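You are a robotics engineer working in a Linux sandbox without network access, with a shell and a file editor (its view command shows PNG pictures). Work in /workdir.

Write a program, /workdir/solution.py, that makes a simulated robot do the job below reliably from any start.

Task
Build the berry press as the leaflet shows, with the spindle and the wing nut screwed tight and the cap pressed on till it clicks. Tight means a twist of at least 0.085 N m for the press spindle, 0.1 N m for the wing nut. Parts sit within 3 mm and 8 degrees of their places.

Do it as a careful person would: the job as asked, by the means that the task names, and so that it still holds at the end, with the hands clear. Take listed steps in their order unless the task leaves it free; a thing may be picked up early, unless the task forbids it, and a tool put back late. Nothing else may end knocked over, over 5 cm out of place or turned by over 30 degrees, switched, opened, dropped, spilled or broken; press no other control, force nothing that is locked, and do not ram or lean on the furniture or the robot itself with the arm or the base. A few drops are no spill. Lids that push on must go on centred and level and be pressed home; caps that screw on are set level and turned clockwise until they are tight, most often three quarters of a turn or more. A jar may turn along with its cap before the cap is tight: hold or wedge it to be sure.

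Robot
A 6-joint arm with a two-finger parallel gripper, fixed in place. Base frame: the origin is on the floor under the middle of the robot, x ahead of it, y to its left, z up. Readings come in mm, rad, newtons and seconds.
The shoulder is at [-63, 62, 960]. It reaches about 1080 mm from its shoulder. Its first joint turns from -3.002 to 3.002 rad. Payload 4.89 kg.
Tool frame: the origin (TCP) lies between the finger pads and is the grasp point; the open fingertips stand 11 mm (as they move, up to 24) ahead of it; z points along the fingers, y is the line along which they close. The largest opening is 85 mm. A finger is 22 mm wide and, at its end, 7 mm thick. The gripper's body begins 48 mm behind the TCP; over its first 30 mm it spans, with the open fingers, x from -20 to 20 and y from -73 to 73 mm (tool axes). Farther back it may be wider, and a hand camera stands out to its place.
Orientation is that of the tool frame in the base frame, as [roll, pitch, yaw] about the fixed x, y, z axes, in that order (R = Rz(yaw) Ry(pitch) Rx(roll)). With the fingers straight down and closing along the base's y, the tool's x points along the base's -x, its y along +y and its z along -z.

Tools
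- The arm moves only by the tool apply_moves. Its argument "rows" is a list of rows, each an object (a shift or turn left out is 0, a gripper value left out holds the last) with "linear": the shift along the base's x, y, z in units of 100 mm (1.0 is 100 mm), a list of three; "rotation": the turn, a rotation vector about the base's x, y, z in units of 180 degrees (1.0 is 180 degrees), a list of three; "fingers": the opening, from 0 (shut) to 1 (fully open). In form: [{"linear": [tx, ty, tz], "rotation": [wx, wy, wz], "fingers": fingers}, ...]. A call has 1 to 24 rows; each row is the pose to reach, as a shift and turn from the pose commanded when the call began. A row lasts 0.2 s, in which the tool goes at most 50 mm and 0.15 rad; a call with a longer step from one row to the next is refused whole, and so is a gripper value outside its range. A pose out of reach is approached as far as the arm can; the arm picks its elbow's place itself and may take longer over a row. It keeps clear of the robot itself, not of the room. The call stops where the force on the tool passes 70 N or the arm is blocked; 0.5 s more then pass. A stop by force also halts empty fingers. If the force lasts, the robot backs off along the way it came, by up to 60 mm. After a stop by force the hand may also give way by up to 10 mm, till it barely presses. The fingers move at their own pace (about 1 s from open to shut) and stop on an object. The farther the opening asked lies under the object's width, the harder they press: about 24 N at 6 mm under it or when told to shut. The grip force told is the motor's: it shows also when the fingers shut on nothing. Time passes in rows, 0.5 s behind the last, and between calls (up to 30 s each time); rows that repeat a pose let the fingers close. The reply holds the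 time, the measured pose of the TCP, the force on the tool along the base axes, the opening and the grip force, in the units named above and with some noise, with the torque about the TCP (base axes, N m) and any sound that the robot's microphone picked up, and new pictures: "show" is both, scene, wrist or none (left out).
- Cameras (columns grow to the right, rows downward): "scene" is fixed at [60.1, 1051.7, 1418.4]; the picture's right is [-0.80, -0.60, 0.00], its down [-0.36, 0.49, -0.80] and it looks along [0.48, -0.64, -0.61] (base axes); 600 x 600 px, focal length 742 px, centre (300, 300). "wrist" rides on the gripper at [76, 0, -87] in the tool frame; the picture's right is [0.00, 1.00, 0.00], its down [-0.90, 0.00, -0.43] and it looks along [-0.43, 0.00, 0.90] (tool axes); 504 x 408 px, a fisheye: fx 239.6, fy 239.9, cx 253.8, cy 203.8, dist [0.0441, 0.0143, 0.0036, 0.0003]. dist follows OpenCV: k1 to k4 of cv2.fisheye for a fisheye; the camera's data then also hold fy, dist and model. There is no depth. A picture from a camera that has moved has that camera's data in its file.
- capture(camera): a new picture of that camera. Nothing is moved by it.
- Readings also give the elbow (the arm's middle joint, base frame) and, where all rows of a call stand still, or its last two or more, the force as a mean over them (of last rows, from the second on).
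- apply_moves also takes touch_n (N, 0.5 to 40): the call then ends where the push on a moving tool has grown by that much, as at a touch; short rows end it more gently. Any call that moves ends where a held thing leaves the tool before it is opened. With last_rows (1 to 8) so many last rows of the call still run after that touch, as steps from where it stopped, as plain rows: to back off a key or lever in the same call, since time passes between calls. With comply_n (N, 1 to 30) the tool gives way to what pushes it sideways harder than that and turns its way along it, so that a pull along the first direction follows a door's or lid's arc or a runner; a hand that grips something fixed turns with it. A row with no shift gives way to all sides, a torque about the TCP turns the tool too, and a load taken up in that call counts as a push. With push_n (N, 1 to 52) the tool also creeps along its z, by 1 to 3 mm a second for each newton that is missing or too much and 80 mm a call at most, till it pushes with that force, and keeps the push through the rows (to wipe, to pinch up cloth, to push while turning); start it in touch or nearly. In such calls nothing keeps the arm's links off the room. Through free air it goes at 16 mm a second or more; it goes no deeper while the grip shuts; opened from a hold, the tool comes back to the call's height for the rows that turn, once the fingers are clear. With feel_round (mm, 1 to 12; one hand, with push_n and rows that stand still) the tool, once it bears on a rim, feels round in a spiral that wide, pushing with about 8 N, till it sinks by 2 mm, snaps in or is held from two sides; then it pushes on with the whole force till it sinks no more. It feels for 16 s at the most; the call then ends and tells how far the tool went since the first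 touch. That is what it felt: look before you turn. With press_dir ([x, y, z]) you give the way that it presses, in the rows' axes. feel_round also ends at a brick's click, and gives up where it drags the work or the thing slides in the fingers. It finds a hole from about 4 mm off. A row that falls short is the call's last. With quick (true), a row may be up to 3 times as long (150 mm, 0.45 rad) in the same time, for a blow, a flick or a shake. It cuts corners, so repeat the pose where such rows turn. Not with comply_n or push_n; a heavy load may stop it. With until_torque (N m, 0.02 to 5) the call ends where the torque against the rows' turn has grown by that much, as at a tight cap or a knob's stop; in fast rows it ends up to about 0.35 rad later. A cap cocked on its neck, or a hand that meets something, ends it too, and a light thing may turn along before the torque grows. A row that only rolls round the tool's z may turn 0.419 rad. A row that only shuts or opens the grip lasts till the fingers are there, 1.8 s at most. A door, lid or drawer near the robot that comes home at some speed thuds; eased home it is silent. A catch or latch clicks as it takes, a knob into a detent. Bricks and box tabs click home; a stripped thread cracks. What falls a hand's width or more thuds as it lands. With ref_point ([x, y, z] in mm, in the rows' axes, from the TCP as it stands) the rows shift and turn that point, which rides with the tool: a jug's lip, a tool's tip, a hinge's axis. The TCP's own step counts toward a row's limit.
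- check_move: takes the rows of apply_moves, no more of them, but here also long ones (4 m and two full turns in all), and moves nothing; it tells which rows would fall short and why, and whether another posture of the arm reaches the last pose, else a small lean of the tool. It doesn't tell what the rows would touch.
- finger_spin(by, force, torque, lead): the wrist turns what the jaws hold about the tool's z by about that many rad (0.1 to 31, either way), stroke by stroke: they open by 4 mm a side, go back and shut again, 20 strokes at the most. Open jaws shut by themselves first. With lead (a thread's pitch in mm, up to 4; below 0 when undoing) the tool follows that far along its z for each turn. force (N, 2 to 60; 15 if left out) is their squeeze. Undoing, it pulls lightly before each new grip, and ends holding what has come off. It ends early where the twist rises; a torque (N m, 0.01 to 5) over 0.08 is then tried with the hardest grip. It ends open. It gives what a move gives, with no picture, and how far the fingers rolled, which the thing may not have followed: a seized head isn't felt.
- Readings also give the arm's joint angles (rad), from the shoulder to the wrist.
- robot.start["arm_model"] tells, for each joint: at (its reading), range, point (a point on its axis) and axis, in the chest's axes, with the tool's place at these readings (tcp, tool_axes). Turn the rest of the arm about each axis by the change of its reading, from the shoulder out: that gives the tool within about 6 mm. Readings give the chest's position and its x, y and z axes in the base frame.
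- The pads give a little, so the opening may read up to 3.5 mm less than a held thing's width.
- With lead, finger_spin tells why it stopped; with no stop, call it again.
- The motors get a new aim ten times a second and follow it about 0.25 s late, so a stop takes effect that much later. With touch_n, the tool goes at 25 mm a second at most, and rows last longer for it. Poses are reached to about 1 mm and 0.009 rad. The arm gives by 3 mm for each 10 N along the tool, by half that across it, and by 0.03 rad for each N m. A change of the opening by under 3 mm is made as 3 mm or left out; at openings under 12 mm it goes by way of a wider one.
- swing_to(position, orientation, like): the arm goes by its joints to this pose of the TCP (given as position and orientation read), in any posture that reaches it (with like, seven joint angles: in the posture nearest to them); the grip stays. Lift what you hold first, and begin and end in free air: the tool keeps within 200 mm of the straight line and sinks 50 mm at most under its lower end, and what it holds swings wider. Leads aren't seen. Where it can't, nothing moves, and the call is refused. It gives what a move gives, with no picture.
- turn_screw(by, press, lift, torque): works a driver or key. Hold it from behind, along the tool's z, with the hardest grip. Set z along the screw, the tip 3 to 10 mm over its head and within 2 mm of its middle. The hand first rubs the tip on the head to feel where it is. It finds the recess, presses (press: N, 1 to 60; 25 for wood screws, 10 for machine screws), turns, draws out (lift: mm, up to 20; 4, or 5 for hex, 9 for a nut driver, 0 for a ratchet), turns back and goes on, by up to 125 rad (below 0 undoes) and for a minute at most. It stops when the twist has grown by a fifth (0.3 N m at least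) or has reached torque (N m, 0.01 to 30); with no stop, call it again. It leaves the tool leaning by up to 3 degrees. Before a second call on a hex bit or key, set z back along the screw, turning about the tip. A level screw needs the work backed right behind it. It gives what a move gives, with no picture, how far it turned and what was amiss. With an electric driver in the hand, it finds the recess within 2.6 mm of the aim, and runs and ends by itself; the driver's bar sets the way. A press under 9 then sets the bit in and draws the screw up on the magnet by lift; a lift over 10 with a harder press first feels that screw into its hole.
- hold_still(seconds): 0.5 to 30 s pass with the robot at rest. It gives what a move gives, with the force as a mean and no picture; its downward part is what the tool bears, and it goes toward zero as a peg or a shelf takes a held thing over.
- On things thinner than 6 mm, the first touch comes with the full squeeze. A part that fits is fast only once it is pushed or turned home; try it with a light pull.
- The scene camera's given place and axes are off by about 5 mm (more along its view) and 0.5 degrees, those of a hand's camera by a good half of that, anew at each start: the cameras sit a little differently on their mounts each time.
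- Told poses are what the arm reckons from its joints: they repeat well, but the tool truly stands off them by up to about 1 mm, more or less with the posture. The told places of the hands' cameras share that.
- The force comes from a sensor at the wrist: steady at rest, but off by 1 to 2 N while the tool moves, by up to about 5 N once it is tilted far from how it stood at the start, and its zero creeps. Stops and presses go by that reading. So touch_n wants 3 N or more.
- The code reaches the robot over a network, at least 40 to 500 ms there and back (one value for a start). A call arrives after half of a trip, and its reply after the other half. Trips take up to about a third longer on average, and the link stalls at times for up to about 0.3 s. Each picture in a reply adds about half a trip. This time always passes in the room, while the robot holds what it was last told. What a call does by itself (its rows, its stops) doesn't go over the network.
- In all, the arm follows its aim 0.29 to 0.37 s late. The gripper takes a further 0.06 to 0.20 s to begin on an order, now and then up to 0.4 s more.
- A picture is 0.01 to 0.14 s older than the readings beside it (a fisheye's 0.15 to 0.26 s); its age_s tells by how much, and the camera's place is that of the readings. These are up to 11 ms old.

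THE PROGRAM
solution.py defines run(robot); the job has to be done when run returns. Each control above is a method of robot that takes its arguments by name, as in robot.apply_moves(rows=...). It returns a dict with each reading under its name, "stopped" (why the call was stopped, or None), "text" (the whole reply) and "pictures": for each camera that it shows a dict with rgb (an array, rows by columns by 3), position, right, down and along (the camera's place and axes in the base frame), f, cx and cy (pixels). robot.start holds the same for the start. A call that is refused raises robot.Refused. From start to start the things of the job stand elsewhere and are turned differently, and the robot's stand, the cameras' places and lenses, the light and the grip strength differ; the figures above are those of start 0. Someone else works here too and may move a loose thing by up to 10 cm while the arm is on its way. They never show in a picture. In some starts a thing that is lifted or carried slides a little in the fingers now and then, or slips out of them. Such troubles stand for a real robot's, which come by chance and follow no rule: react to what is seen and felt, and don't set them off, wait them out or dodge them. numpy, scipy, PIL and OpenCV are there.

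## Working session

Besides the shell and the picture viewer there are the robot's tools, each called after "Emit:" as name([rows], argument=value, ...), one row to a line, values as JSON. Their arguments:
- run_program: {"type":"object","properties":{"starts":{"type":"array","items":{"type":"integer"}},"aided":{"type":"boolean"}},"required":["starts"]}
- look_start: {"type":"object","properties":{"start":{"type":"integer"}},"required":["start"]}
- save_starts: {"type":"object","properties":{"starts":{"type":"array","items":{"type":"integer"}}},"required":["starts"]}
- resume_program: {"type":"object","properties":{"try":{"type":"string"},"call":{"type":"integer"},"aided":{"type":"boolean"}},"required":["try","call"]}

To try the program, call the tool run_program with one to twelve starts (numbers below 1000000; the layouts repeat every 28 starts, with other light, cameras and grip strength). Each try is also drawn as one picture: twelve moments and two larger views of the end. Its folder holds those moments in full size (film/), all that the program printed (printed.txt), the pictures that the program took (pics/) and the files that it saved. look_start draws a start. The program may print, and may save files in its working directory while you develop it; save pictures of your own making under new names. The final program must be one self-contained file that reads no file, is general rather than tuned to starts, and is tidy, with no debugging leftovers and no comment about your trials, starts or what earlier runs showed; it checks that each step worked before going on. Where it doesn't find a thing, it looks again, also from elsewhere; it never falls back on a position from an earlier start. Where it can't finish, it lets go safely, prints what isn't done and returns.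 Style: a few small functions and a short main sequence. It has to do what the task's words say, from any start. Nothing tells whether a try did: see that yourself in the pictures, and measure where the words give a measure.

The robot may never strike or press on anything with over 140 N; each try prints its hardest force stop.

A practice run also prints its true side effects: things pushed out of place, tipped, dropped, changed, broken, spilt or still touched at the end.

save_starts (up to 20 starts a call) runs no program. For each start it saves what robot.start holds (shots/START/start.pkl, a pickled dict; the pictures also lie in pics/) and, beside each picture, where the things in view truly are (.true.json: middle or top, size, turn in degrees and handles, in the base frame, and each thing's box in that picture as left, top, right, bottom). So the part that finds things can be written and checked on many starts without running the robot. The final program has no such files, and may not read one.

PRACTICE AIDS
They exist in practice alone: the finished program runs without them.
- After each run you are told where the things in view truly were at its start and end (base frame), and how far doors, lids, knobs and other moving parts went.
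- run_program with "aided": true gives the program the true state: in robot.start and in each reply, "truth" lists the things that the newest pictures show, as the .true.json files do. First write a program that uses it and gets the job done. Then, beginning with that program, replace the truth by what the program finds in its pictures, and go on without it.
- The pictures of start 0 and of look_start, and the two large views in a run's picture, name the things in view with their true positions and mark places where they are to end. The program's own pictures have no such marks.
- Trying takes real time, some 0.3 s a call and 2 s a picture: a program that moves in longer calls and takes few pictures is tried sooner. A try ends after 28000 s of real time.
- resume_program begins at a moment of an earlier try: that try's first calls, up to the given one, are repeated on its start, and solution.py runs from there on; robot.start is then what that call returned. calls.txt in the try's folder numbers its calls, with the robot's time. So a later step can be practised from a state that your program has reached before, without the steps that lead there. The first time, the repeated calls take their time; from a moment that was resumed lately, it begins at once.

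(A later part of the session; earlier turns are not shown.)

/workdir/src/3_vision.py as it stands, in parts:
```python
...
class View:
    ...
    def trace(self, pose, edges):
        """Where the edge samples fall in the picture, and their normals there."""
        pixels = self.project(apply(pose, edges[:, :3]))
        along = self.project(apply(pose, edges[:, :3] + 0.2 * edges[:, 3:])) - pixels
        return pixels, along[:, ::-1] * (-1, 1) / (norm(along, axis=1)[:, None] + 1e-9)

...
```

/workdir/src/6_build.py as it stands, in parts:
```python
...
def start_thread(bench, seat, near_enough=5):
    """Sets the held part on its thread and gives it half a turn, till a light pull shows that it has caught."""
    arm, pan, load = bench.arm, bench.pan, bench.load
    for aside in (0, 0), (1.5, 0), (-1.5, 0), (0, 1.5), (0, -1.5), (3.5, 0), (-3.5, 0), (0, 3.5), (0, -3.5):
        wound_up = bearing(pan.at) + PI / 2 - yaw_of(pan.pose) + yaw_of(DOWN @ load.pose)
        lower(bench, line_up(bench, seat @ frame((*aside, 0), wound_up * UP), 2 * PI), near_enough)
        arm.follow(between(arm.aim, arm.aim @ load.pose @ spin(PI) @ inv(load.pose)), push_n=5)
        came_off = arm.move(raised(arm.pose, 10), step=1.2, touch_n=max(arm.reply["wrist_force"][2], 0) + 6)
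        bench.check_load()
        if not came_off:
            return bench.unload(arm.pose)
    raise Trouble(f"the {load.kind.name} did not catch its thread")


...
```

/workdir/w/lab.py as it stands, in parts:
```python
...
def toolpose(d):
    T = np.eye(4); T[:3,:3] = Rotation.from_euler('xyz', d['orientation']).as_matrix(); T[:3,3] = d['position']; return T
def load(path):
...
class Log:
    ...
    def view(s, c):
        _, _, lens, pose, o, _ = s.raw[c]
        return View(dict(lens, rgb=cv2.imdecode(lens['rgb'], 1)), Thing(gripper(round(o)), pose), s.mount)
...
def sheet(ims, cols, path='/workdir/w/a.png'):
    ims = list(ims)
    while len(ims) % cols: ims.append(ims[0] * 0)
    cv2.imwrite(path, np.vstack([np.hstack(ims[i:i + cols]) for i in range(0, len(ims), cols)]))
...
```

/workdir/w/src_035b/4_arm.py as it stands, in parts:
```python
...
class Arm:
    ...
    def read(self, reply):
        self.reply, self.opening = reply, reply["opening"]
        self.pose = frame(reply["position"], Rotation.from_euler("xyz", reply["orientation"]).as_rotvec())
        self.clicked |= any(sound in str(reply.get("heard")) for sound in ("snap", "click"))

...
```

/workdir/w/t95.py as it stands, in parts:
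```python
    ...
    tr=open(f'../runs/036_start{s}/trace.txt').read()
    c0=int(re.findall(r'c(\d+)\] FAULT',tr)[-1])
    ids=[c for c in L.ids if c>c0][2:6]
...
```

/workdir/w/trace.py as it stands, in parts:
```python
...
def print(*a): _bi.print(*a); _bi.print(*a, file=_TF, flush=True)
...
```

```bash
cd /workdir && for s in 191 173 186 188; do echo "=== $s"; sed -n '/FAULT/,$p' runs/037_start$s/trace.txt | grep -v "call \|mark\|measure True \(pan\|plate\|block\)" | cut -c1-150 | head -44; done; cd w; cat > t96.py <<'E'
from lab import *
for s in (191,185):
    L=Log(f'037_start{s}'); last=None
    for c in L.ids:
        for x in L.raw[c][5].get('truth') or []:
            if 'hoop' in x['name'] and c>235:
                k=(round(x['centre'][2]/3), round(x['tilt']/3))
                if k!=last: print(s,c,x['centre'],x['tilt'])
                last=k
E
python3 t96.py
```

```text
=== 191
[ 544.3 c258] FAULT drop False spindle at [424. 395. 880.] pan [387. 426. 750.]
Trying again: the spindle slipped out of the fingers.
[ 560.2 c266] measure False spindle [421.8 393.9 759.3] yaw 114.3 tilt 4.4 s 0.13 d[-14.8  -4.1   9.3] r[-2.1 -3.9  0.2] [0.09, 0.16]
[ 605.5 c278] measure True spindle [578.7 306.  757.1] yaw 152.6 tilt 90.0 s 0.43 d[-0.2 -0.5  1.5] r[ 0.1  0.  -0. ] [0.44, 0.43]
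[ 605.5 c278]   grip w 14 yaw 153 lean 40 gap -23.2 | yaw 90 lean 50 gap 10.0 | cost 1 3 12582
[ 605.5 c278]   grip w 14 yaw -27 lean 0 gap 2.8 | yaw -120 lean 0 gap 2.7 | cost 0 1 26
[ 612.4 c280]   stayed spindle True d[ 0.  -0.5  0.3] r[0.2 0.  0. ] s 0.39
[ 615.0 c281]   feel -0.2  [ 0.  -0.5] F [0.4, 0.8, 0.4] o 28.4
[ 628.7 c286]   feel 3.1 touch [-0.5 -0. ] F [0.5, 0.8, 0.0] o 13.6
[ 640.3 c293] measure True spindle [490.6 309.7 757. ] yaw 59.9 tilt 90.0 s 0.40 d[  0.2   0.4 138.7] r[-179.7    0.     0.2] [0.39, 0.4]
[ 640.3 c293]   grip w 14 yaw 60 lean 40 gap 2.2 | yaw 90 lean 50 gap 10.0 | cost 1 1 31
[ 646.4 c295]   stayed spindle False d[0.  3.7 0.8] r[2.2 0.  0. ] s 0.17
Trying again: the spindle has moved.
[ 656.1 c301] measure True spindle [491.2 310.3 757. ] yaw 60.0 tilt 90.0 s 0.41 d[  0.    0.2 138.2] r[179.9  -0.    0. ] [0.41, 0.41]
[ 656.1 c301]   grip w 14 yaw -120 lean 40 gap 2.1 | yaw 0 lean 50 gap 10.0 | cost 22 2 31
[ 665.4 c304]   stayed spindle True d[ 0.  -0.9  0.5] r[-0.  0. -0.] s 0.40
[ 669.6 c305]   feel -0.2  [-0.6  0.3] F [1.7, 0.5, 0.6] o 28.1
[ 682.0 c309]   feel 4.9 touch [ 0.7 -0.3] F [3.1, 0.3, 1.2] o 13.6
[ 691.7 c315] measure True spindle [560.7 279.1 750. ] yaw -0.0 tilt 0.0 s 0.37 d[-0.3 -0.8 -2. ] r[-0.3  0.2  0. ] [0.37, 0.37]
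[ 691.7 c315]   grip w 14 yaw -0 lean 0 gap 10.0 | yaw 38 lean 0 gap 10.0 | cost 0 0 0
[ 695.2 c317]   stayed spindle True d[1.2 0.1 0. ] r[0. 0. 0.] s 0.46
[ 700.2 c318]   feel -0.4  [0.1 0.4] F [0.4, 1.2, 0.6] o 28.1
[ 703.0 c320] FAULT drop False spindle at [501. 330. 822.] pan [387. 426. 750.]
Trying again: the spindle slipped out of the fingers.
[ 716.2 c328] measure False spindle [493.  332.9 756.6] yaw 47.4 tilt 2.4 s 0.00 d[-2.9  1.9  6.7] r[ 1.2 -2.2 -0. ] [0.01, -0.0]
[ 761.6 c340] measure True spindle [518.7 480.8 757. ] yaw -57.4 tilt 90.0 s 0.43 d[-0.   0.3  0. ] r[ 0.  0. -0.] [0.43, 0.42]
[ 761.6 c340]   grip w 14 yaw -57 lean 40 gap 2.1 | yaw -90 lean 50 gap 10.0 | cost 1 2 33
[ 768.6 c342]   stayed spindle True d[ 0.  -0.3 -0. ] r[-0.2 -0.  -0. ] s 0.15
[ 771.2 c343]   feel 23.3 touch [-10.2  16.5] F [1.1, 0.7, 0.5] o 28.1
Trying again: the fingers missed the spindle.
[ 836.6 c366] measure True spindle [518.6 481.4 757. ] yaw -57.4 tilt 90.0 s 0.43 d[0.1 0.2 0. ] r[-0.2  0.   0. ] [0.43, 0.43]
[ 836.6 c366]   grip w 14 yaw 123 lean 40 gap 2.1 | yaw 30 lean 50 gap 10.0 | cost 22 1 33
[ 844.2 c368]   stayed spindle True d[ 0.   0.1 -0.3] r[0.1 0.  0. ] s 0.43
[ 846.9 c369]   feel 20.5 touch [-9.1 14.4] F [1.9, 0.4, -0.6] o 28.4
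Trying again: the fingers missed the spindle.
[ 912.4 c392] measure False spindle [304.3 436.3 748.7] yaw 146.8 tilt 10.0 s 0.06 d[-9.7 -1.5  3.7] r[10.4 32.  -1.1] [0.04, 0.09]
[ 919.2 c396] measure True spindle [518.5 481.4 757. ] yaw -57.4 tilt 90.0 s 0.43 d[-0.   0.3 -0.2] r[-0.1  0.   0. ] [0.43, 0.43]
[ 919.2 c396]   grip w 14 yaw -57 lean 40 gap 2.1 | yaw -90 lean 50 gap 10.0 | cost 1 2 33
[ 926.1 c398]   stayed spindle True d[0.  0.  0.2] r[-0.  0. -0.] s 0.15
[ 930.3 c399]   feel -0.3  [-0.  -0.1] F [0.6, 0.1, 0.2] o 28.4
[ 941.6 c403]   feel 4.5 touch [0.1 0.9] F [1.0, 0.7, 1.2] o 13.6
[ 953.3 c409] measure True spindle [559.8 279.8 750. ] yaw 89.9 tilt 0.0 s 0.42 d[-0.8  0.3 -1.6] r[-0.1  0.2  0. ] [0.42, 0.38]
[ 953.3 c409]   grip w 14 yaw 60 lean 0 gap 10.0 | yaw 38 lean 0 gap 10.0 | cost 0 1 0
[ 957.2 c411]   stayed spindle True d[ 0.3 -0.4  0. ] r[ 0.  0. -0.] s 0.39
=== 173
[ 647.0 c289] FAULT drop False spindle at [575. 336. 881.] pan [519. 421. 750.]
Trying again: the spindle slipped out of the fingers.
[ 661.9 c297] measure False spindle [560.8 349.3 744.2] yaw 52.6 tilt 15.8 s 0.08 d[-0.9 11.4 -5.9] r[  4.9 -14.9  -0.7] [0.09, 0.06]
[ 775.6 c331] measure False spindle [692.2 609.7 746.9] yaw -87.6 tilt 90.0 s 0.19 d[  0.    0.7 133.8] r[179.3   0.   -0. ] [0.23, 0.15]
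[ 782.7 c335] measure False spindle [607.5 462.9 756.7] yaw 41.1 tilt 26.1 s 0.04 d[-1.4 -1.9  5.6] r[-0.4 -0.7  0.2] [-0.04, 0.1]
Trying again: the spindle was not found.
[ 989.8 c407] measure False spindle [692.1 609.3 746.9] yaw -87.6 tilt 90.0 s 0.18 d[  0.    0.7 133.7] r[179.4  -0.   -0. ] [0.21, 0.15]
[ 997.1 c411] measure False spindle [466.7 424.4 749.9] yaw -159.1 tilt 0.0 s 0.03 d[-34.3   5.4  10.8] r[-0.5 17.3  0.1] [0.05, 0.02]
[1073.0 c439] measure False spindle [435.9 468.4 724.5] yaw 173.9 tilt 28.6 s 0.04 d[-16.3  -6.  -14.4] r[ 1.5 -3.3 -0.6] [0.03, 0.05]
Stopped: test: lost twice. Not done: spindle, plate, block, block, washer, wing nut, cap.
[1076.8 c441] cpu 764 views 168
=== 186
[ 613.8 c260] FAULT drop False spindle at [485. 491. 880.] pan [415. 553. 750.]
Trying again: the spindle slipped out of the fingers.
[ 631.0 c268] measure False spindle [466.5 506.8 736.3] yaw 105.3 tilt 6.9 s 0.11 d[  4.9   2.9 -13.7] r[-0.1  6.6 -0. ] [0.11, 0.11]
[ 680.9 c280] measure True spindle [600.9 540.1 757.2] yaw -111.1 tilt 90.0 s 0.39 d[-0.2 -0.4 -0.6] r[ 0.1 -0.  -0. ] [0.38, 0.4]
[ 680.9 c280]   grip w 14 yaw 69 lean 40 gap 2.4 | yaw 30 lean 50 gap 10.0 | cost 21 0 41
[ 687.4 c282]   stayed spindle True d[ 0.   0.3 -1.6] r[-0.2  0.  -0. ] s 0.44
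[ 692.4 c283]   feel -0.1  [0.5 0.2] F [0.0, 0.7, 0.1] o 28.1
[ 704.8 c287]   feel 6.7 touch [0.4 0.5] F [1.3, -0.5, 0.5] o 14.0
[ 720.0 c294] measure True spindle [611.1 380.5 749.9] yaw 30.2 tilt 0.0 s 0.39 d[-0.3  0.1 -3.3] r[ 0.1  0.5 -0. ] [0.33, 0.37]
[ 720.0 c294]   grip w 14 yaw 0 lean 0 gap 10.0 | yaw 46 lean 0 gap 10.0 | cost 0 0 0
[ 724.2 c296]   stayed spindle True d[ 0.7 -0.   0. ] r[0. 0. 0.] s 0.41
[ 730.0 c297]   feel -0.2  [0.1 0.3] F [0.1, -0.1, 1.4] o 27.5
[ 737.1 c300] FAULT drop False spindle at [452. 520. 880.] pan [415. 553. 750.]
Trying again: the spindle slipped out of the fingers.
[ 753.6 c308] measure False spindle [447.8 528.8 757. ] yaw 116.3 tilt 6.5 s 0.06 d[-1.6 -4.2  7.1] r[-1.7 -6.3  0.1] [-0.03, 0.18]
[ 803.4 c320] measure True spindle [488.3 484.1 748.3] yaw -30.9 tilt 23.3 s 0.32 d[-0.2  0.1 -2.2] r[-0.2 -0.4  0.1] [0.27, 0.34]
[ 803.4 c320]   grip w 14 yaw 59 lean 23 gap 4.6 | yaw 46 lean 0 gap 10.0 | cost 225 0 15
[ 803.4 c320]   grip w 14 yaw 59 lean 23 gap 4.6 | yaw 30 lean 0 gap 10.0 | cost 225 0 15
[ 810.7 c322]   stayed spindle True d[ 0.5 -0.1 -0.2] r[-0. -0.  0.] s 0.30
[ 814.8 c323]   feel -0.1  [ 0.4 -0.2] F [0.4, 0.8, 0.0] o 28.4
[ 826.3 c327]   feel 2.7 touch [0.4 0.4] F [-0.4, 0.3, 0.7] o 14.0
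[ 835.9 c333] measure True spindle [611.2 380.2 750. ] yaw 30.1 tilt 0.0 s 0.40 d[-0.2  0.2  0.3] r[ 0.2 -0.  -0. ] [0.41, 0.33]
[ 835.9 c333]   grip w 14 yaw 60 lean 0 gap 10.0 | yaw 46 lean 0 gap 10.0 | cost 0 1 0
[ 840.6 c335]   stayed spindle True d[0.7 0.3 0. ] r[0. 0. 0.] s 0.35
[ 846.3 c336]   feel -0.3  [ 0.7 -0.1] F [-0.1, 0.2, 0.9] o 27.5
[ 849.9 c338] FAULT drop False spindle at [499. 479. 880.] pan [415. 553. 750.]
Trying again: the spindle slipped out of the fingers.
[ 867.5 c346] measure False spindle [480.9 495.  749.7] yaw 108.4 tilt 15.0 s 0.06 d[ 4.4  2.1 -0.3] r[-0.3 15.3 -0. ] [0.06, 0.06]
[ 916.9 c358] measure False spindle [495.6 447.2 746.5] yaw 36.8 tilt 58.2 s 0.29 d[  5.   -0.5 139.9] r[-169.9  -54.2    4.7] [0.17, 0.41]
[ 924.0 c362] measure False spindle [479.1 561.6 823.6] yaw -61.0 tilt 126.0 s 0.30 d[-6.   5.4  1.4] r[  3.    7.2 -32.6] [0.42, 0.17]
[ 931.0 c366] measure False spindle [480.3 563.3 819.2] yaw -92.2 tilt 122.6 s 0.30 d[-2.2 -2.2  2.2] r[-2.5  3.3 36.6] [0.2, 0.41]
[ 938.5 c370] measure False spindle [364.7 441.6 738.1] yaw -101.8 tilt 17.5 s 0.05 d[-5.4 -7.7 -8.4] r[-2.7 17.6  1.3] [0.12, -0.03]
[1015.3 c396] measure True spindle [695.2 722.7 746.9] yaw -89.6 tilt 90.0 s 0.20 d[  0.1   0.2 130.9] r[179.5  -0.   -0. ] [0.23, 0.18]
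[1015.3 c396]   grip w 14 yaw -90 lean 40 gap -38.6 | yaw -90 lean 50 gap 10.0 | cost 0 26361 20944
[1015.3 c396]   grip w 14 yaw 90 lean 17 gap -20.6 | yaw -90 lean 17 gap 2.2 | cost 18 1 11195
[1023.3 c398]   stayed spindle False d[-0.  -1.9  6.7] r[ 0.5 -0.   0. ] s 0.19
Trying again: the spindle has moved.
[1035.9 c404] measure False spindle [688.  734.1 746.9] yaw -90.8 tilt 90.0 s 0.02 d[ -0.    7.1 150.4] r[-178.8   -0.    -0. ] [0.02, 0.01]
[1087.0 c416] measure False spindle [700.5 641.6 760.4] yaw 70.3 tilt 124.5 s 0.21 d[17.2 -7.  33.7] r[ -2.2 -10.7   4.9] [0.36, 0.07]
[1094.7 c420] measure False spindle [700.1 642.  762.8] yaw 95.5 tilt 128.8 s 0.23 d[  8.2 -11.4  27. ] r[-4.8 -4.7  1.3] [0.08, 0.38]
[1102.7 c424] measure False spindle [736.2 746.3 682.3] yaw -115.1 tilt 53.4 s 0.21 d[ -5.2  -3.5 171. ] r[177.3   3.   12.9] [0.37, 0.06]
[1112.3 c428] measure False spindle [449.7 538.7 763.2] yaw -21.4 tilt 13.2 s -0.07 d[ 7.8  4.5 -2.7] r[ 4.3 -3.1  1.2] [-0.06, -0.07]
[1186.7 c454] measure True spindle [703.8 590.2 746.8] yaw 89.2 tilt 90.0 s 0.21 d[ 0.2 -0.6 -3.5] r[-0.4  0.   0. ] [0.22, 0.19]
[1186.7 c454]   grip w 14 yaw -91 lean 40 gap -39.8 | yaw -90 lean 50 gap 10.0 | cost 0 30944 21565
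=== 188
[ 619.9 c272] FAULT drop False spindle at [454. 424. 790.] pan [316. 535. 750.]
Trying again: the spindle slipped out of the fingers.
[ 634.7 c280] measure False spindle [438.  433.7 754. ] yaw 66.8 tilt 9.8 s 0.04 d[-0.3  7.9  3.9] r[ 5.4 -8.4 -0.4] [0.07, 0.01]
[ 682.9 c292] measure True spindle [353.  464.8 757. ] yaw -26.0 tilt 90.0 s 0.45 d[-0.  -0.1  0.4] r[-0.2  0.   0. ] [0.45, 0.45]
[ 682.9 c292]   grip w 14 yaw -26 lean 40 gap -27.0 | yaw 90 lean 50 gap 10.0 | cost 2 1 14628
[ 682.9 c292]   grip w 14 yaw -26 lean 0 gap 2.8 | yaw 30 lean 0 gap 2.7 | cost 0 1 26
[ 691.2 c294]   stayed spindle True d[ 0.   0.4 -1.4] r[ 0.1 -0.   0. ] s 0.40
[ 694.3 c295]   feel 0.1  [-0.1 -0.2] F [-0.1, 0.5, 0.5] o 28.3
[ 706.0 c299]   feel 3.3 touch [ 0.3 -0.2] F [-0.8, 0.2, 1.0] o 13.7
[ 715.1 c305] measure True spindle [415.7 433.6 757.1] yaw 30.2 tilt 90.0 s 0.42 d[  0.1   0.4 139.1] r[-180.    -0.1    0.2] [0.41, 0.43]
[ 715.1 c305]   grip w 14 yaw 30 lean 40 gap 2.3 | yaw 90 lean 50 gap 10.0 | cost 1 0 39
[ 721.1 c307]   stayed spindle False d[0.  3.3 3.3] r[ 1.8 -0.   0. ] s 0.22
Trying again: the spindle has moved.
[ 730.6 c313] measure True spindle [416.  433.7 757.2] yaw 30.2 tilt 90.0 s 0.42 d[ -0.1  -0.  138.7] r[-180.   -0.   -0.] [0.41, 0.42]
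[ 730.6 c313]   grip w 14 yaw 30 lean 40 gap 2.4 | yaw 90 lean 50 gap 10.0 | cost 1 0 37
[ 736.5 c315]   stayed spindle False d[ 0.   3.3 -1.1] r[1.6 0.  0. ] s 0.20
Trying again: the spindle has moved.
[ 746.0 c321] measure True spindle [415.4 434.  757.3] yaw 29.9 tilt 90.0 s 0.41 d[ -0.   -0.5 139.4] r[-179.7   -0.    -0. ] [0.41, 0.42]
[ 746.0 c321]   grip w 14 yaw 30 lean 40 gap 2.4 | yaw 90 lean 50 gap 10.0 | cost 1 0 37
[ 752.0 c323]   stayed spindle False d[ 0.   3.8 -1.2] r[ 1.9 -0.   0. ] s 0.21
Trying again: the spindle has moved.
[ 761.4 c329] measure True spindle [415.9 433.8 757.2] yaw 30.2 tilt 90.0 s 0.42 d[  0.1   0.5 138.7] r[179.8  -0.    0. ] [0.41, 0.43]
[ 761.4 c329]   grip w 14 yaw 30 lean 40 gap 2.4 | yaw 90 lean 50 gap 10.0 | cost 1 0 38
[ 767.5 c331]   stayed spindle False d[0.  3.1 3.1] r[1.8 0.  0. ] s 0.24
Trying again: the spindle has moved.
[ 776.7 c337] measure True spindle [415.7 434.1 757.2] yaw 30.0 tilt 90.0 s 0.41 d[ -0.   -0.4 139. ] r[-179.8   -0.    -0. ] [0.4, 0.42]
[ 776.7 c337]   grip w 14 yaw 30 lean 40 gap 2.4 | yaw 90 lean 50 gap 10.0 | cost 1 0 37
[ 783.0 c339]   stayed spindle False d[0.  3.  3.7] r[1.6 0.  0. ] s 0.22
Trying again: the spindle has moved.
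[ 792.6 c345] measure True spindle [415.8 433.8 757.3] yaw 30.1 tilt 90.0 s 0.41 d[ -0.    0.3 139.1] r[179.9  -0.    0. ] [0.4, 0.42]
[ 792.6 c345]   grip w 14 yaw 30 lean 40 gap 2.4 | yaw 90 lean 50 gap 10.0 | cost 1 0 37
[ 798.7 c347]   stayed spindle True d[0.  2.6 2.1] r[1.3 0.  0. ] s 0.25
[ 803.5 c348]   feel -0.2  [-0.2 -0.1] F [1.4, -0.3, 0.2] o 28.3
[ 816.0 c352]   feel 5.0 touch [ 0.6 -0.1] F [-1.3, 2.3, 2.9] o 13.7
[ 827.7 c358] measure True spindle [510.5 380.1 750.1] yaw -90.1 tilt 0.0 s 0.44 d[-0.3  0.1 -1.8] r[ 0.1  0.  -0. ] [0.51, 0.39]
[ 827.7 c358]   grip w 14 yaw -0 lean 0 gap 10.0 | yaw 53 lean 0 gap 10.0 | cost 0 0 0
[ 831.8 c360]   stayed spindle True d[0.5 0.8 0. ] r[0. 0. 0.] s 0.47
[ 837.3 c361]   feel -0.1  [0.3 0.1] F [-0.2, 0.0, 0.6] o 27.6
[ 840.8 c363] FAULT drop False spindle at [390. 476. 880.] pan [316. 535. 750.]
Trying again: the spindle slipped out of the fingers.
[ 858.1 c371] measure False spindle [376.5 478.4 758.4] yaw 94.3 tilt 6.8 s 0.06 d[-3.9  4.3  8.3] r[-0.7  6.5 -0. ] [-0.04, 0.13]
[ 906.3 c383] measure False spindle [419.  463.2 751.7] yaw -27.9 tilt 34.8 s 0.13 d[ 4.6  7.  -3.6] r[ 0.1 -1.8 -0.1] [0.1, 0.15]
[ 981.0 c409] measure True spindle [411.  458.4 749.6] yaw -44.0 tilt 33.2 s 0.31 d[0.5 0.9 3.2] r[ 1.5  1.4 -1.1] [0.25, 0.34]
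[ 981.0 c409]   grip w 14 yaw 136 lean 33 gap -1.6 | yaw 53 lean 0 gap 10.0 | cost 417 1 1292
191 236 [545.0, 660.0, 757.0] 0
191 241 [388.0, 426.0, 866.0] 0
191 247 [388.0, 427.0, 835.0] 0
191 407 [387.0, 428.0, 796.0] 0
185 236 [645.0, 660.0, 757.0] 0
185 242 [649.0, 416.0, 866.0] 0
185 248 [649.0, 417.0, 835.0] 0
```

```bash
cd /workdir/w; cat > t96.py <<'E'
from lab import *
L=Log('037_start191')
for c in L.ids:
    if 315<c<412:
        print(c,L.raw[c][3][:3,3].round(),[(x['centre'][2],x['tilt']) for x in L.raw[c][5].get('truth') or [] if 'hoop' in x['name']])
for c in (343,369,399,400,401,402,403,404,405,406):
    if c in L.calls: y=L.calls[c][4]; print(c,L.calls[c][3],y['stopped'],y['position'],np.round(y['orientation'],2),y['wrist_force'],y['torque'],y.get('heard'))
ims=[]
for c in (340,342,368,396,398,407):
    im=L.view(c).lens['rgb'][:,:,::-1].copy(); cv2.putText(im,f'{c}',(5,20),0,0.6,(0,255,255),2); ims.append(im)
sheet(ims,3)
E
python3 t96.py
```

```text
317 [560. 279. 926.] [(835.0, 0)]
326 [533. 301. 955.] [(835.0, 0)]
328 [497. 383. 954.] [(835.0, 0)]
330 [469. 275. 965.] [(835.0, 0)]
332 [569. 347. 965.] [(835.0, 0)]
334 [466. 422. 965.] [(835.0, 0)]
336 [526. 442. 965.] [(835.0, 0)]
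338 [552. 471. 828.] [(835.0, 0)]
340 [595. 392. 879.] [(835.0, 0)]
342 [524. 472. 817.] [(835.0, 0)]
348 [430. 408. 908.] [(835.0, 1)]
350 [374. 478. 908.] [(835.0, 1)]
352 [456. 304. 859.] [(835.0, 1)]
354 [482. 217. 829.] [(835.0, 1)]
356 [567. 305. 965.] [(835.0, 1)]
358 [ 666.  376. 1004.] [(835.0, 1)]
360 [564. 452. 965.] [(835.0, 1)]
362 [624. 471. 965.] [(835.0, 1)]
364 [552. 472. 830.] [(835.0, 1)]
366 [595. 392. 879.] [(835.0, 1)]
368 [524. 473. 816.] [(835.0, 1)]
374 [431. 408. 908.] [(835.0, 1)]
376 [374. 478. 908.] [(835.0, 1)]
378 [456. 303. 859.] [(835.0, 1)]
380 [482. 217. 829.] [(835.0, 1)]
382 [566. 305. 965.] [(835.0, 1)]
384 [ 666.  376. 1005.] [(835.0, 1)]
386 [563. 452. 965.] [(835.0, 1)]
388 [624. 471. 964.] [(835.0, 1)]
390 [357. 398. 942.] [(835.0, 1)]
392 [295. 464. 942.] [(835.0, 1)]
394 [552. 471. 829.] [(835.0, 1)]
396 [594. 392. 879.] [(835.0, 1)]
398 [525. 472. 816.] [(835.0, 1)]
407 [592. 242. 955.] [(796.0, 0)]
409 [568. 330. 956.] [(796.0, 0)]
411 [560. 280. 925.] [(796.0, 0)]
343 {'touch_n': 4} stopped in row 9: the force on the tool changed by as much as was asked; the commanded pose now lies on the row's line, as far along as the tool got [532.0, 460.5, 800.1] [-3.14  0.7   2.14] [1.1, 0.7, 0.5] [-0.02, 0.12, -0.11] None
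369 {'touch_n': 4} stopped in row 9: the force on the tool changed by as much as was asked; the commanded pose now lies on the row's line, as far along as the tool got [533.0, 459.0, 797.3] [ 3.14 -0.7  -1.01] [1.9, 0.4, -0.6] [-0.05, 0.07, -0.1] None
399 {'touch_n': 4} None [542.0, 444.4, 776.5] [-3.14  0.7   2.14] [0.6, 0.1, 0.2] [-0.02, 0.07, -0.06] None
400 {} None [542.1, 444.6, 776.6] [3.13 0.7  2.13] [1.0, 0.7, 0.5] [0.01, 0.04, -0.06] None
401 {} None [542.0, 444.2, 797.2] [-3.14  0.7   2.14] [0.2, -0.4, -1.3] [0.06, 0.03, -0.02] None
402 {} None [560.0, 260.3, 885.8] [ 3.14 -0.87  1.57] [0.6, 0.5, -0.7] [-0.18, 0.01, 0.1] None
403 {'touch_n': 4} stopped in row 14: the force on the tool changed by as much as was asked; the commanded pose now lies on the row's line, as far along as the tool got [560.3, 260.7, 846.9] [-3.14 -0.87  1.57] [1.0, 0.7, 1.2] [-0.19, 0.07, 0.18] None
404 {} None [560.3, 260.7, 846.9] [-3.14 -0.87  1.57] [1.2, 0.8, 1.0] [-0.22, 0.07, 0.16] None
405 {} None [559.9, 260.4, 936.8] [-3.14 -0.87  1.57] [1.1, 0.4, 0.3] [-0.09, 0.05, 0.15] None
406 {} None [591.8, 242.2, 955.4] [-3.14 -0.   -2.86] [-0.1, 0.6, 0.0] [-0.11, -0.04, -0.01] None
```

View /workdir/w/a.png

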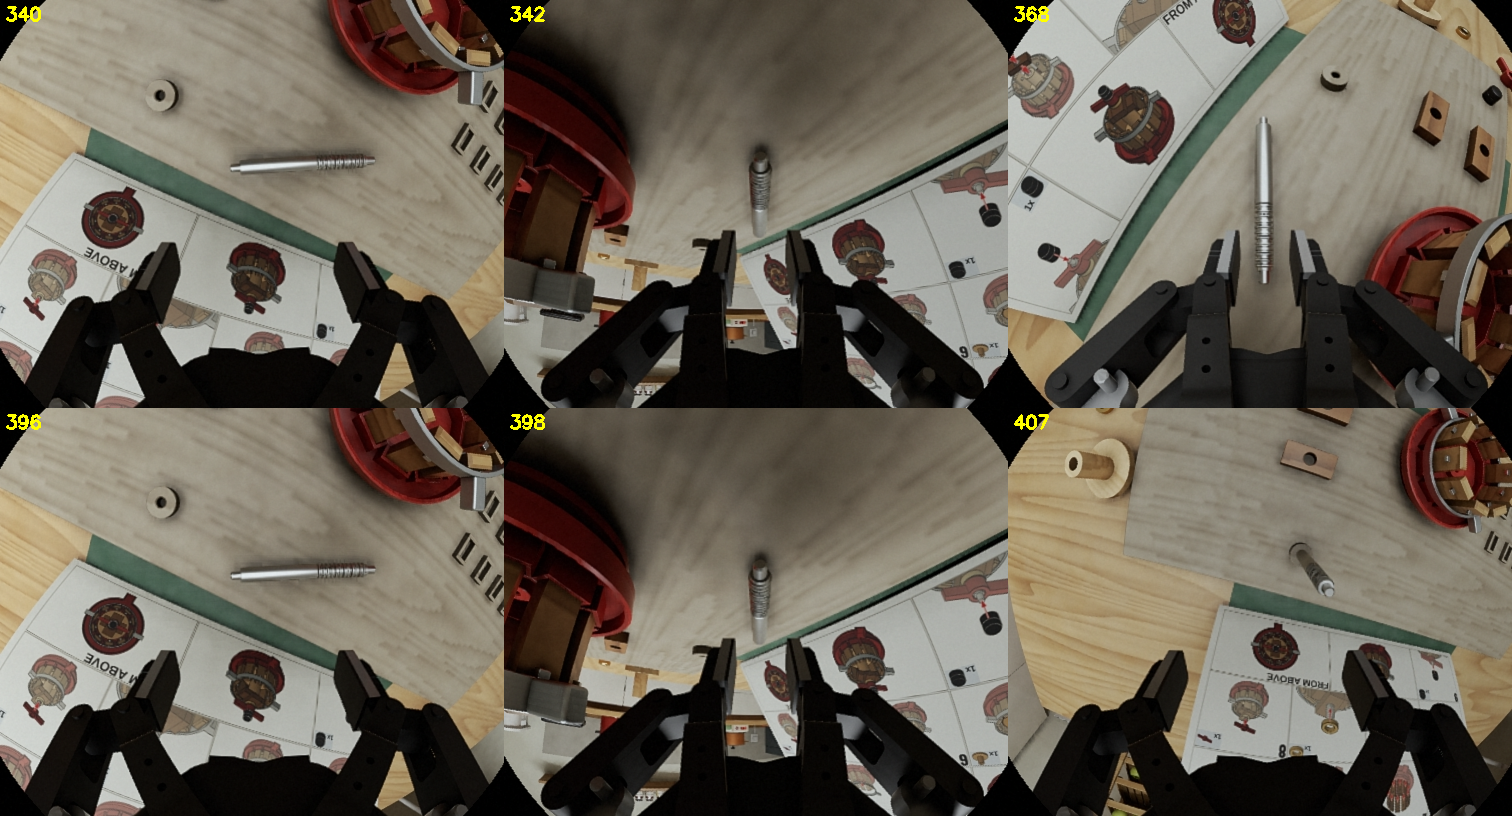

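```bash
cd /workdir/w; cat > t97.py <<'E'
from lab import *
import re
ims=[]
for s,k in ((173,0),(186,2),(170,2)):
    L=Log(f'037_start{s}')
    tr=open(f'../runs/037_start{s}/trace.txt').read()
    c0=int(re.findall(r'c(\d+)\] FAULT',tr)[k])
    for c in [c for c in L.ids if c>c0][2:6]:
        im=L.view(c).lens['rgb'][:,:,::-1].copy()[:320]; cv2.putText(im,f'{s} {c}',(5,20),0,0.6,(0,255,255),2); ims.append(im)
sheet(ims,4)
E
python3 t97.py; tail -22 ../runs/037_start170/trace.txt | grep -v call | cut -c1-150; tail -14 ../runs/037_start188/trace.txt | cut -c1-150
```

```text
[1121.8 c401]   feel 0.1  [-0.1  0.3] F [0.3, -0.6, 1.0] o 27.6
[1138.5 c406]   feel 12.1 touch [-0.1  0.2] F [-0.9, -0.2, -1.5] o 13.6
[1151.8 c413]   mark False spindle [692.5 269.  757. ] yaw 179.9 tilt 90.0 s 0.43 changed
[1151.8 c413] measure True spindle [553.5 269.1 757. ] yaw -0.1 tilt 90.0 s 0.43 d[ -0.6  -0.3 142.3] r[180.    0.1  -0.4] [0.43, 0.44]
[1151.8 c413]   grip w 14 yaw -0 lean 50 gap 2.1 | yaw -60 lean 40 gap 10.0 | cost 1 0 51
[1158.7 c415]   stayed spindle True d[0.  1.  3.9] r[ 0.4 -0.   0. ] s 0.19
[1164.2 c416]   feel -0.3  [ 0.5 -0.2] F [0.7, -0.5, 0.5] o 28.4
[1177.2 c420]   feel 3.2 touch [-0.3 -0.1] F [-1.3, -0.1, -1.5] o 13.6
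[1189.7 c426] measure True spindle [661.5 379.7 750. ] yaw 120.0 tilt 0.0 s 0.35 d[-0.2 -0.2 -0.8] r[ 0.2  0.4 -0. ] [0.33, 0.35]
[1189.7 c426]   grip w 14 yaw 60 lean 0 gap 10.0 | yaw 30 lean 0 gap 10.0 | cost 0 1 0
[1194.8 c428]   stayed spindle True d[ 0.6 -0.3  0. ] r[ 0.  0. -0.] s 0.41
[1200.7 c429]   feel 0.3  [ 0.3 -0.4] F [-0.2, -0.1, 0.4] o 27.6
[1204.1 c431] FAULT drop False spindle at [635. 416. 825.] pan [549. 535. 750.]
Trying again: the spindle slipped out of the fingers.
[1220.1 c439] measure False spindle [630.  430.3 750.3] yaw 77.7 tilt 20.5 s 0.04 d[8.9 3.4 0.3] r[  1.3 -20.6  -0.2] [-0.01, 0.07]
[1270.9 c451] measure False spindle [475.3 501.6 750. ] yaw -163.8 tilt 0.0 s 0.07 d[-20.3  10.9   3.1] r[ 1.8 22.9 -0.4] [0.02, 0.11]
[1349.7 c477] measure False spindle [640.3 424.9 736. ] yaw -50.7 tilt 41.7 s 0.14 d[-10.9  -4.2   0.5] r[-1.7  1.4  1.5] [0.2, 0.08]
[1433.1 c505] measure False spindle [474.7 486.8 760.9] yaw -165.6 tilt 16.4 s 0.03 d[ 1.4 -2.9  8.1] r[-1.5 -0.2  0.4] [0.09, -0.05]
Trying again: the spindle was not found.
Stopped: the spindle could not be fitted. Not done: spindle, plate, block, block, washer, wing nut, cap.
[1440.3 c509] cpu 855 views 173
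[ 981.0 c409] measure True spindle [411.  458.4 749.6] yaw -44.0 tilt 33.2 s 0.31 d[0.5 0.9 3.2] r[ 1.5  1.4 -1.1] [0.25, 0.34]
[ 981.0 c409]   grip w 14 yaw 136 lean 33 gap -1.6 | yaw 53 lean 0 gap 10.0 | cost 417 1 1292
[ 981.0 c409]   grip w 14 yaw 137 lean 8 gap 1.5 | yaw 30 lean 26 gap 10.0 | cost 244 2 36
[ 990.3 c411]   stayed spindle True d[-0.6 -0.   0.4] r[-0. -0. -0.] s 0.37
[ 995.2 c412]   feel -0.2  [-0.2  0.6] F [0.4, 0.5, 1.3] o 27.6
[1007.4 c416]   feel 3.1 touch [0.8 0.4] F [1.4, 0.2, 1.2] o 14.1
[1017.3 c422] measure True spindle [509.7 379.6 750.1] yaw 29.8 tilt 0.0 s 0.44 d[-0.2 -0.1  0. ] r[-0.1 -0.3 -0. ] [0.47, 0.42]
[1017.3 c422]   grip w 14 yaw 60 lean 0 gap 10.0 | yaw 53 lean 0 gap 10.0 | cost 0 1 0
[1021.9 c424]   stayed spindle True d[-0.1  0.3  0. ] r[ 0.  0. -0.] s 0.42
[1027.2 c425]   feel 0.1  [ 0.1 -0.1] F [0.3, 0.3, 1.3] o 27.9
[1030.3 c427] FAULT drop False spindle at [445. 431. 800.] pan [316. 535. 750.]
Trying again: the spindle slipped out of the fingers.
Stopped: the spindle could not be fitted. Not done: spindle, plate, block, block, washer, wing nut, cap.
[1040.7 c433] cpu 436 views 143
```

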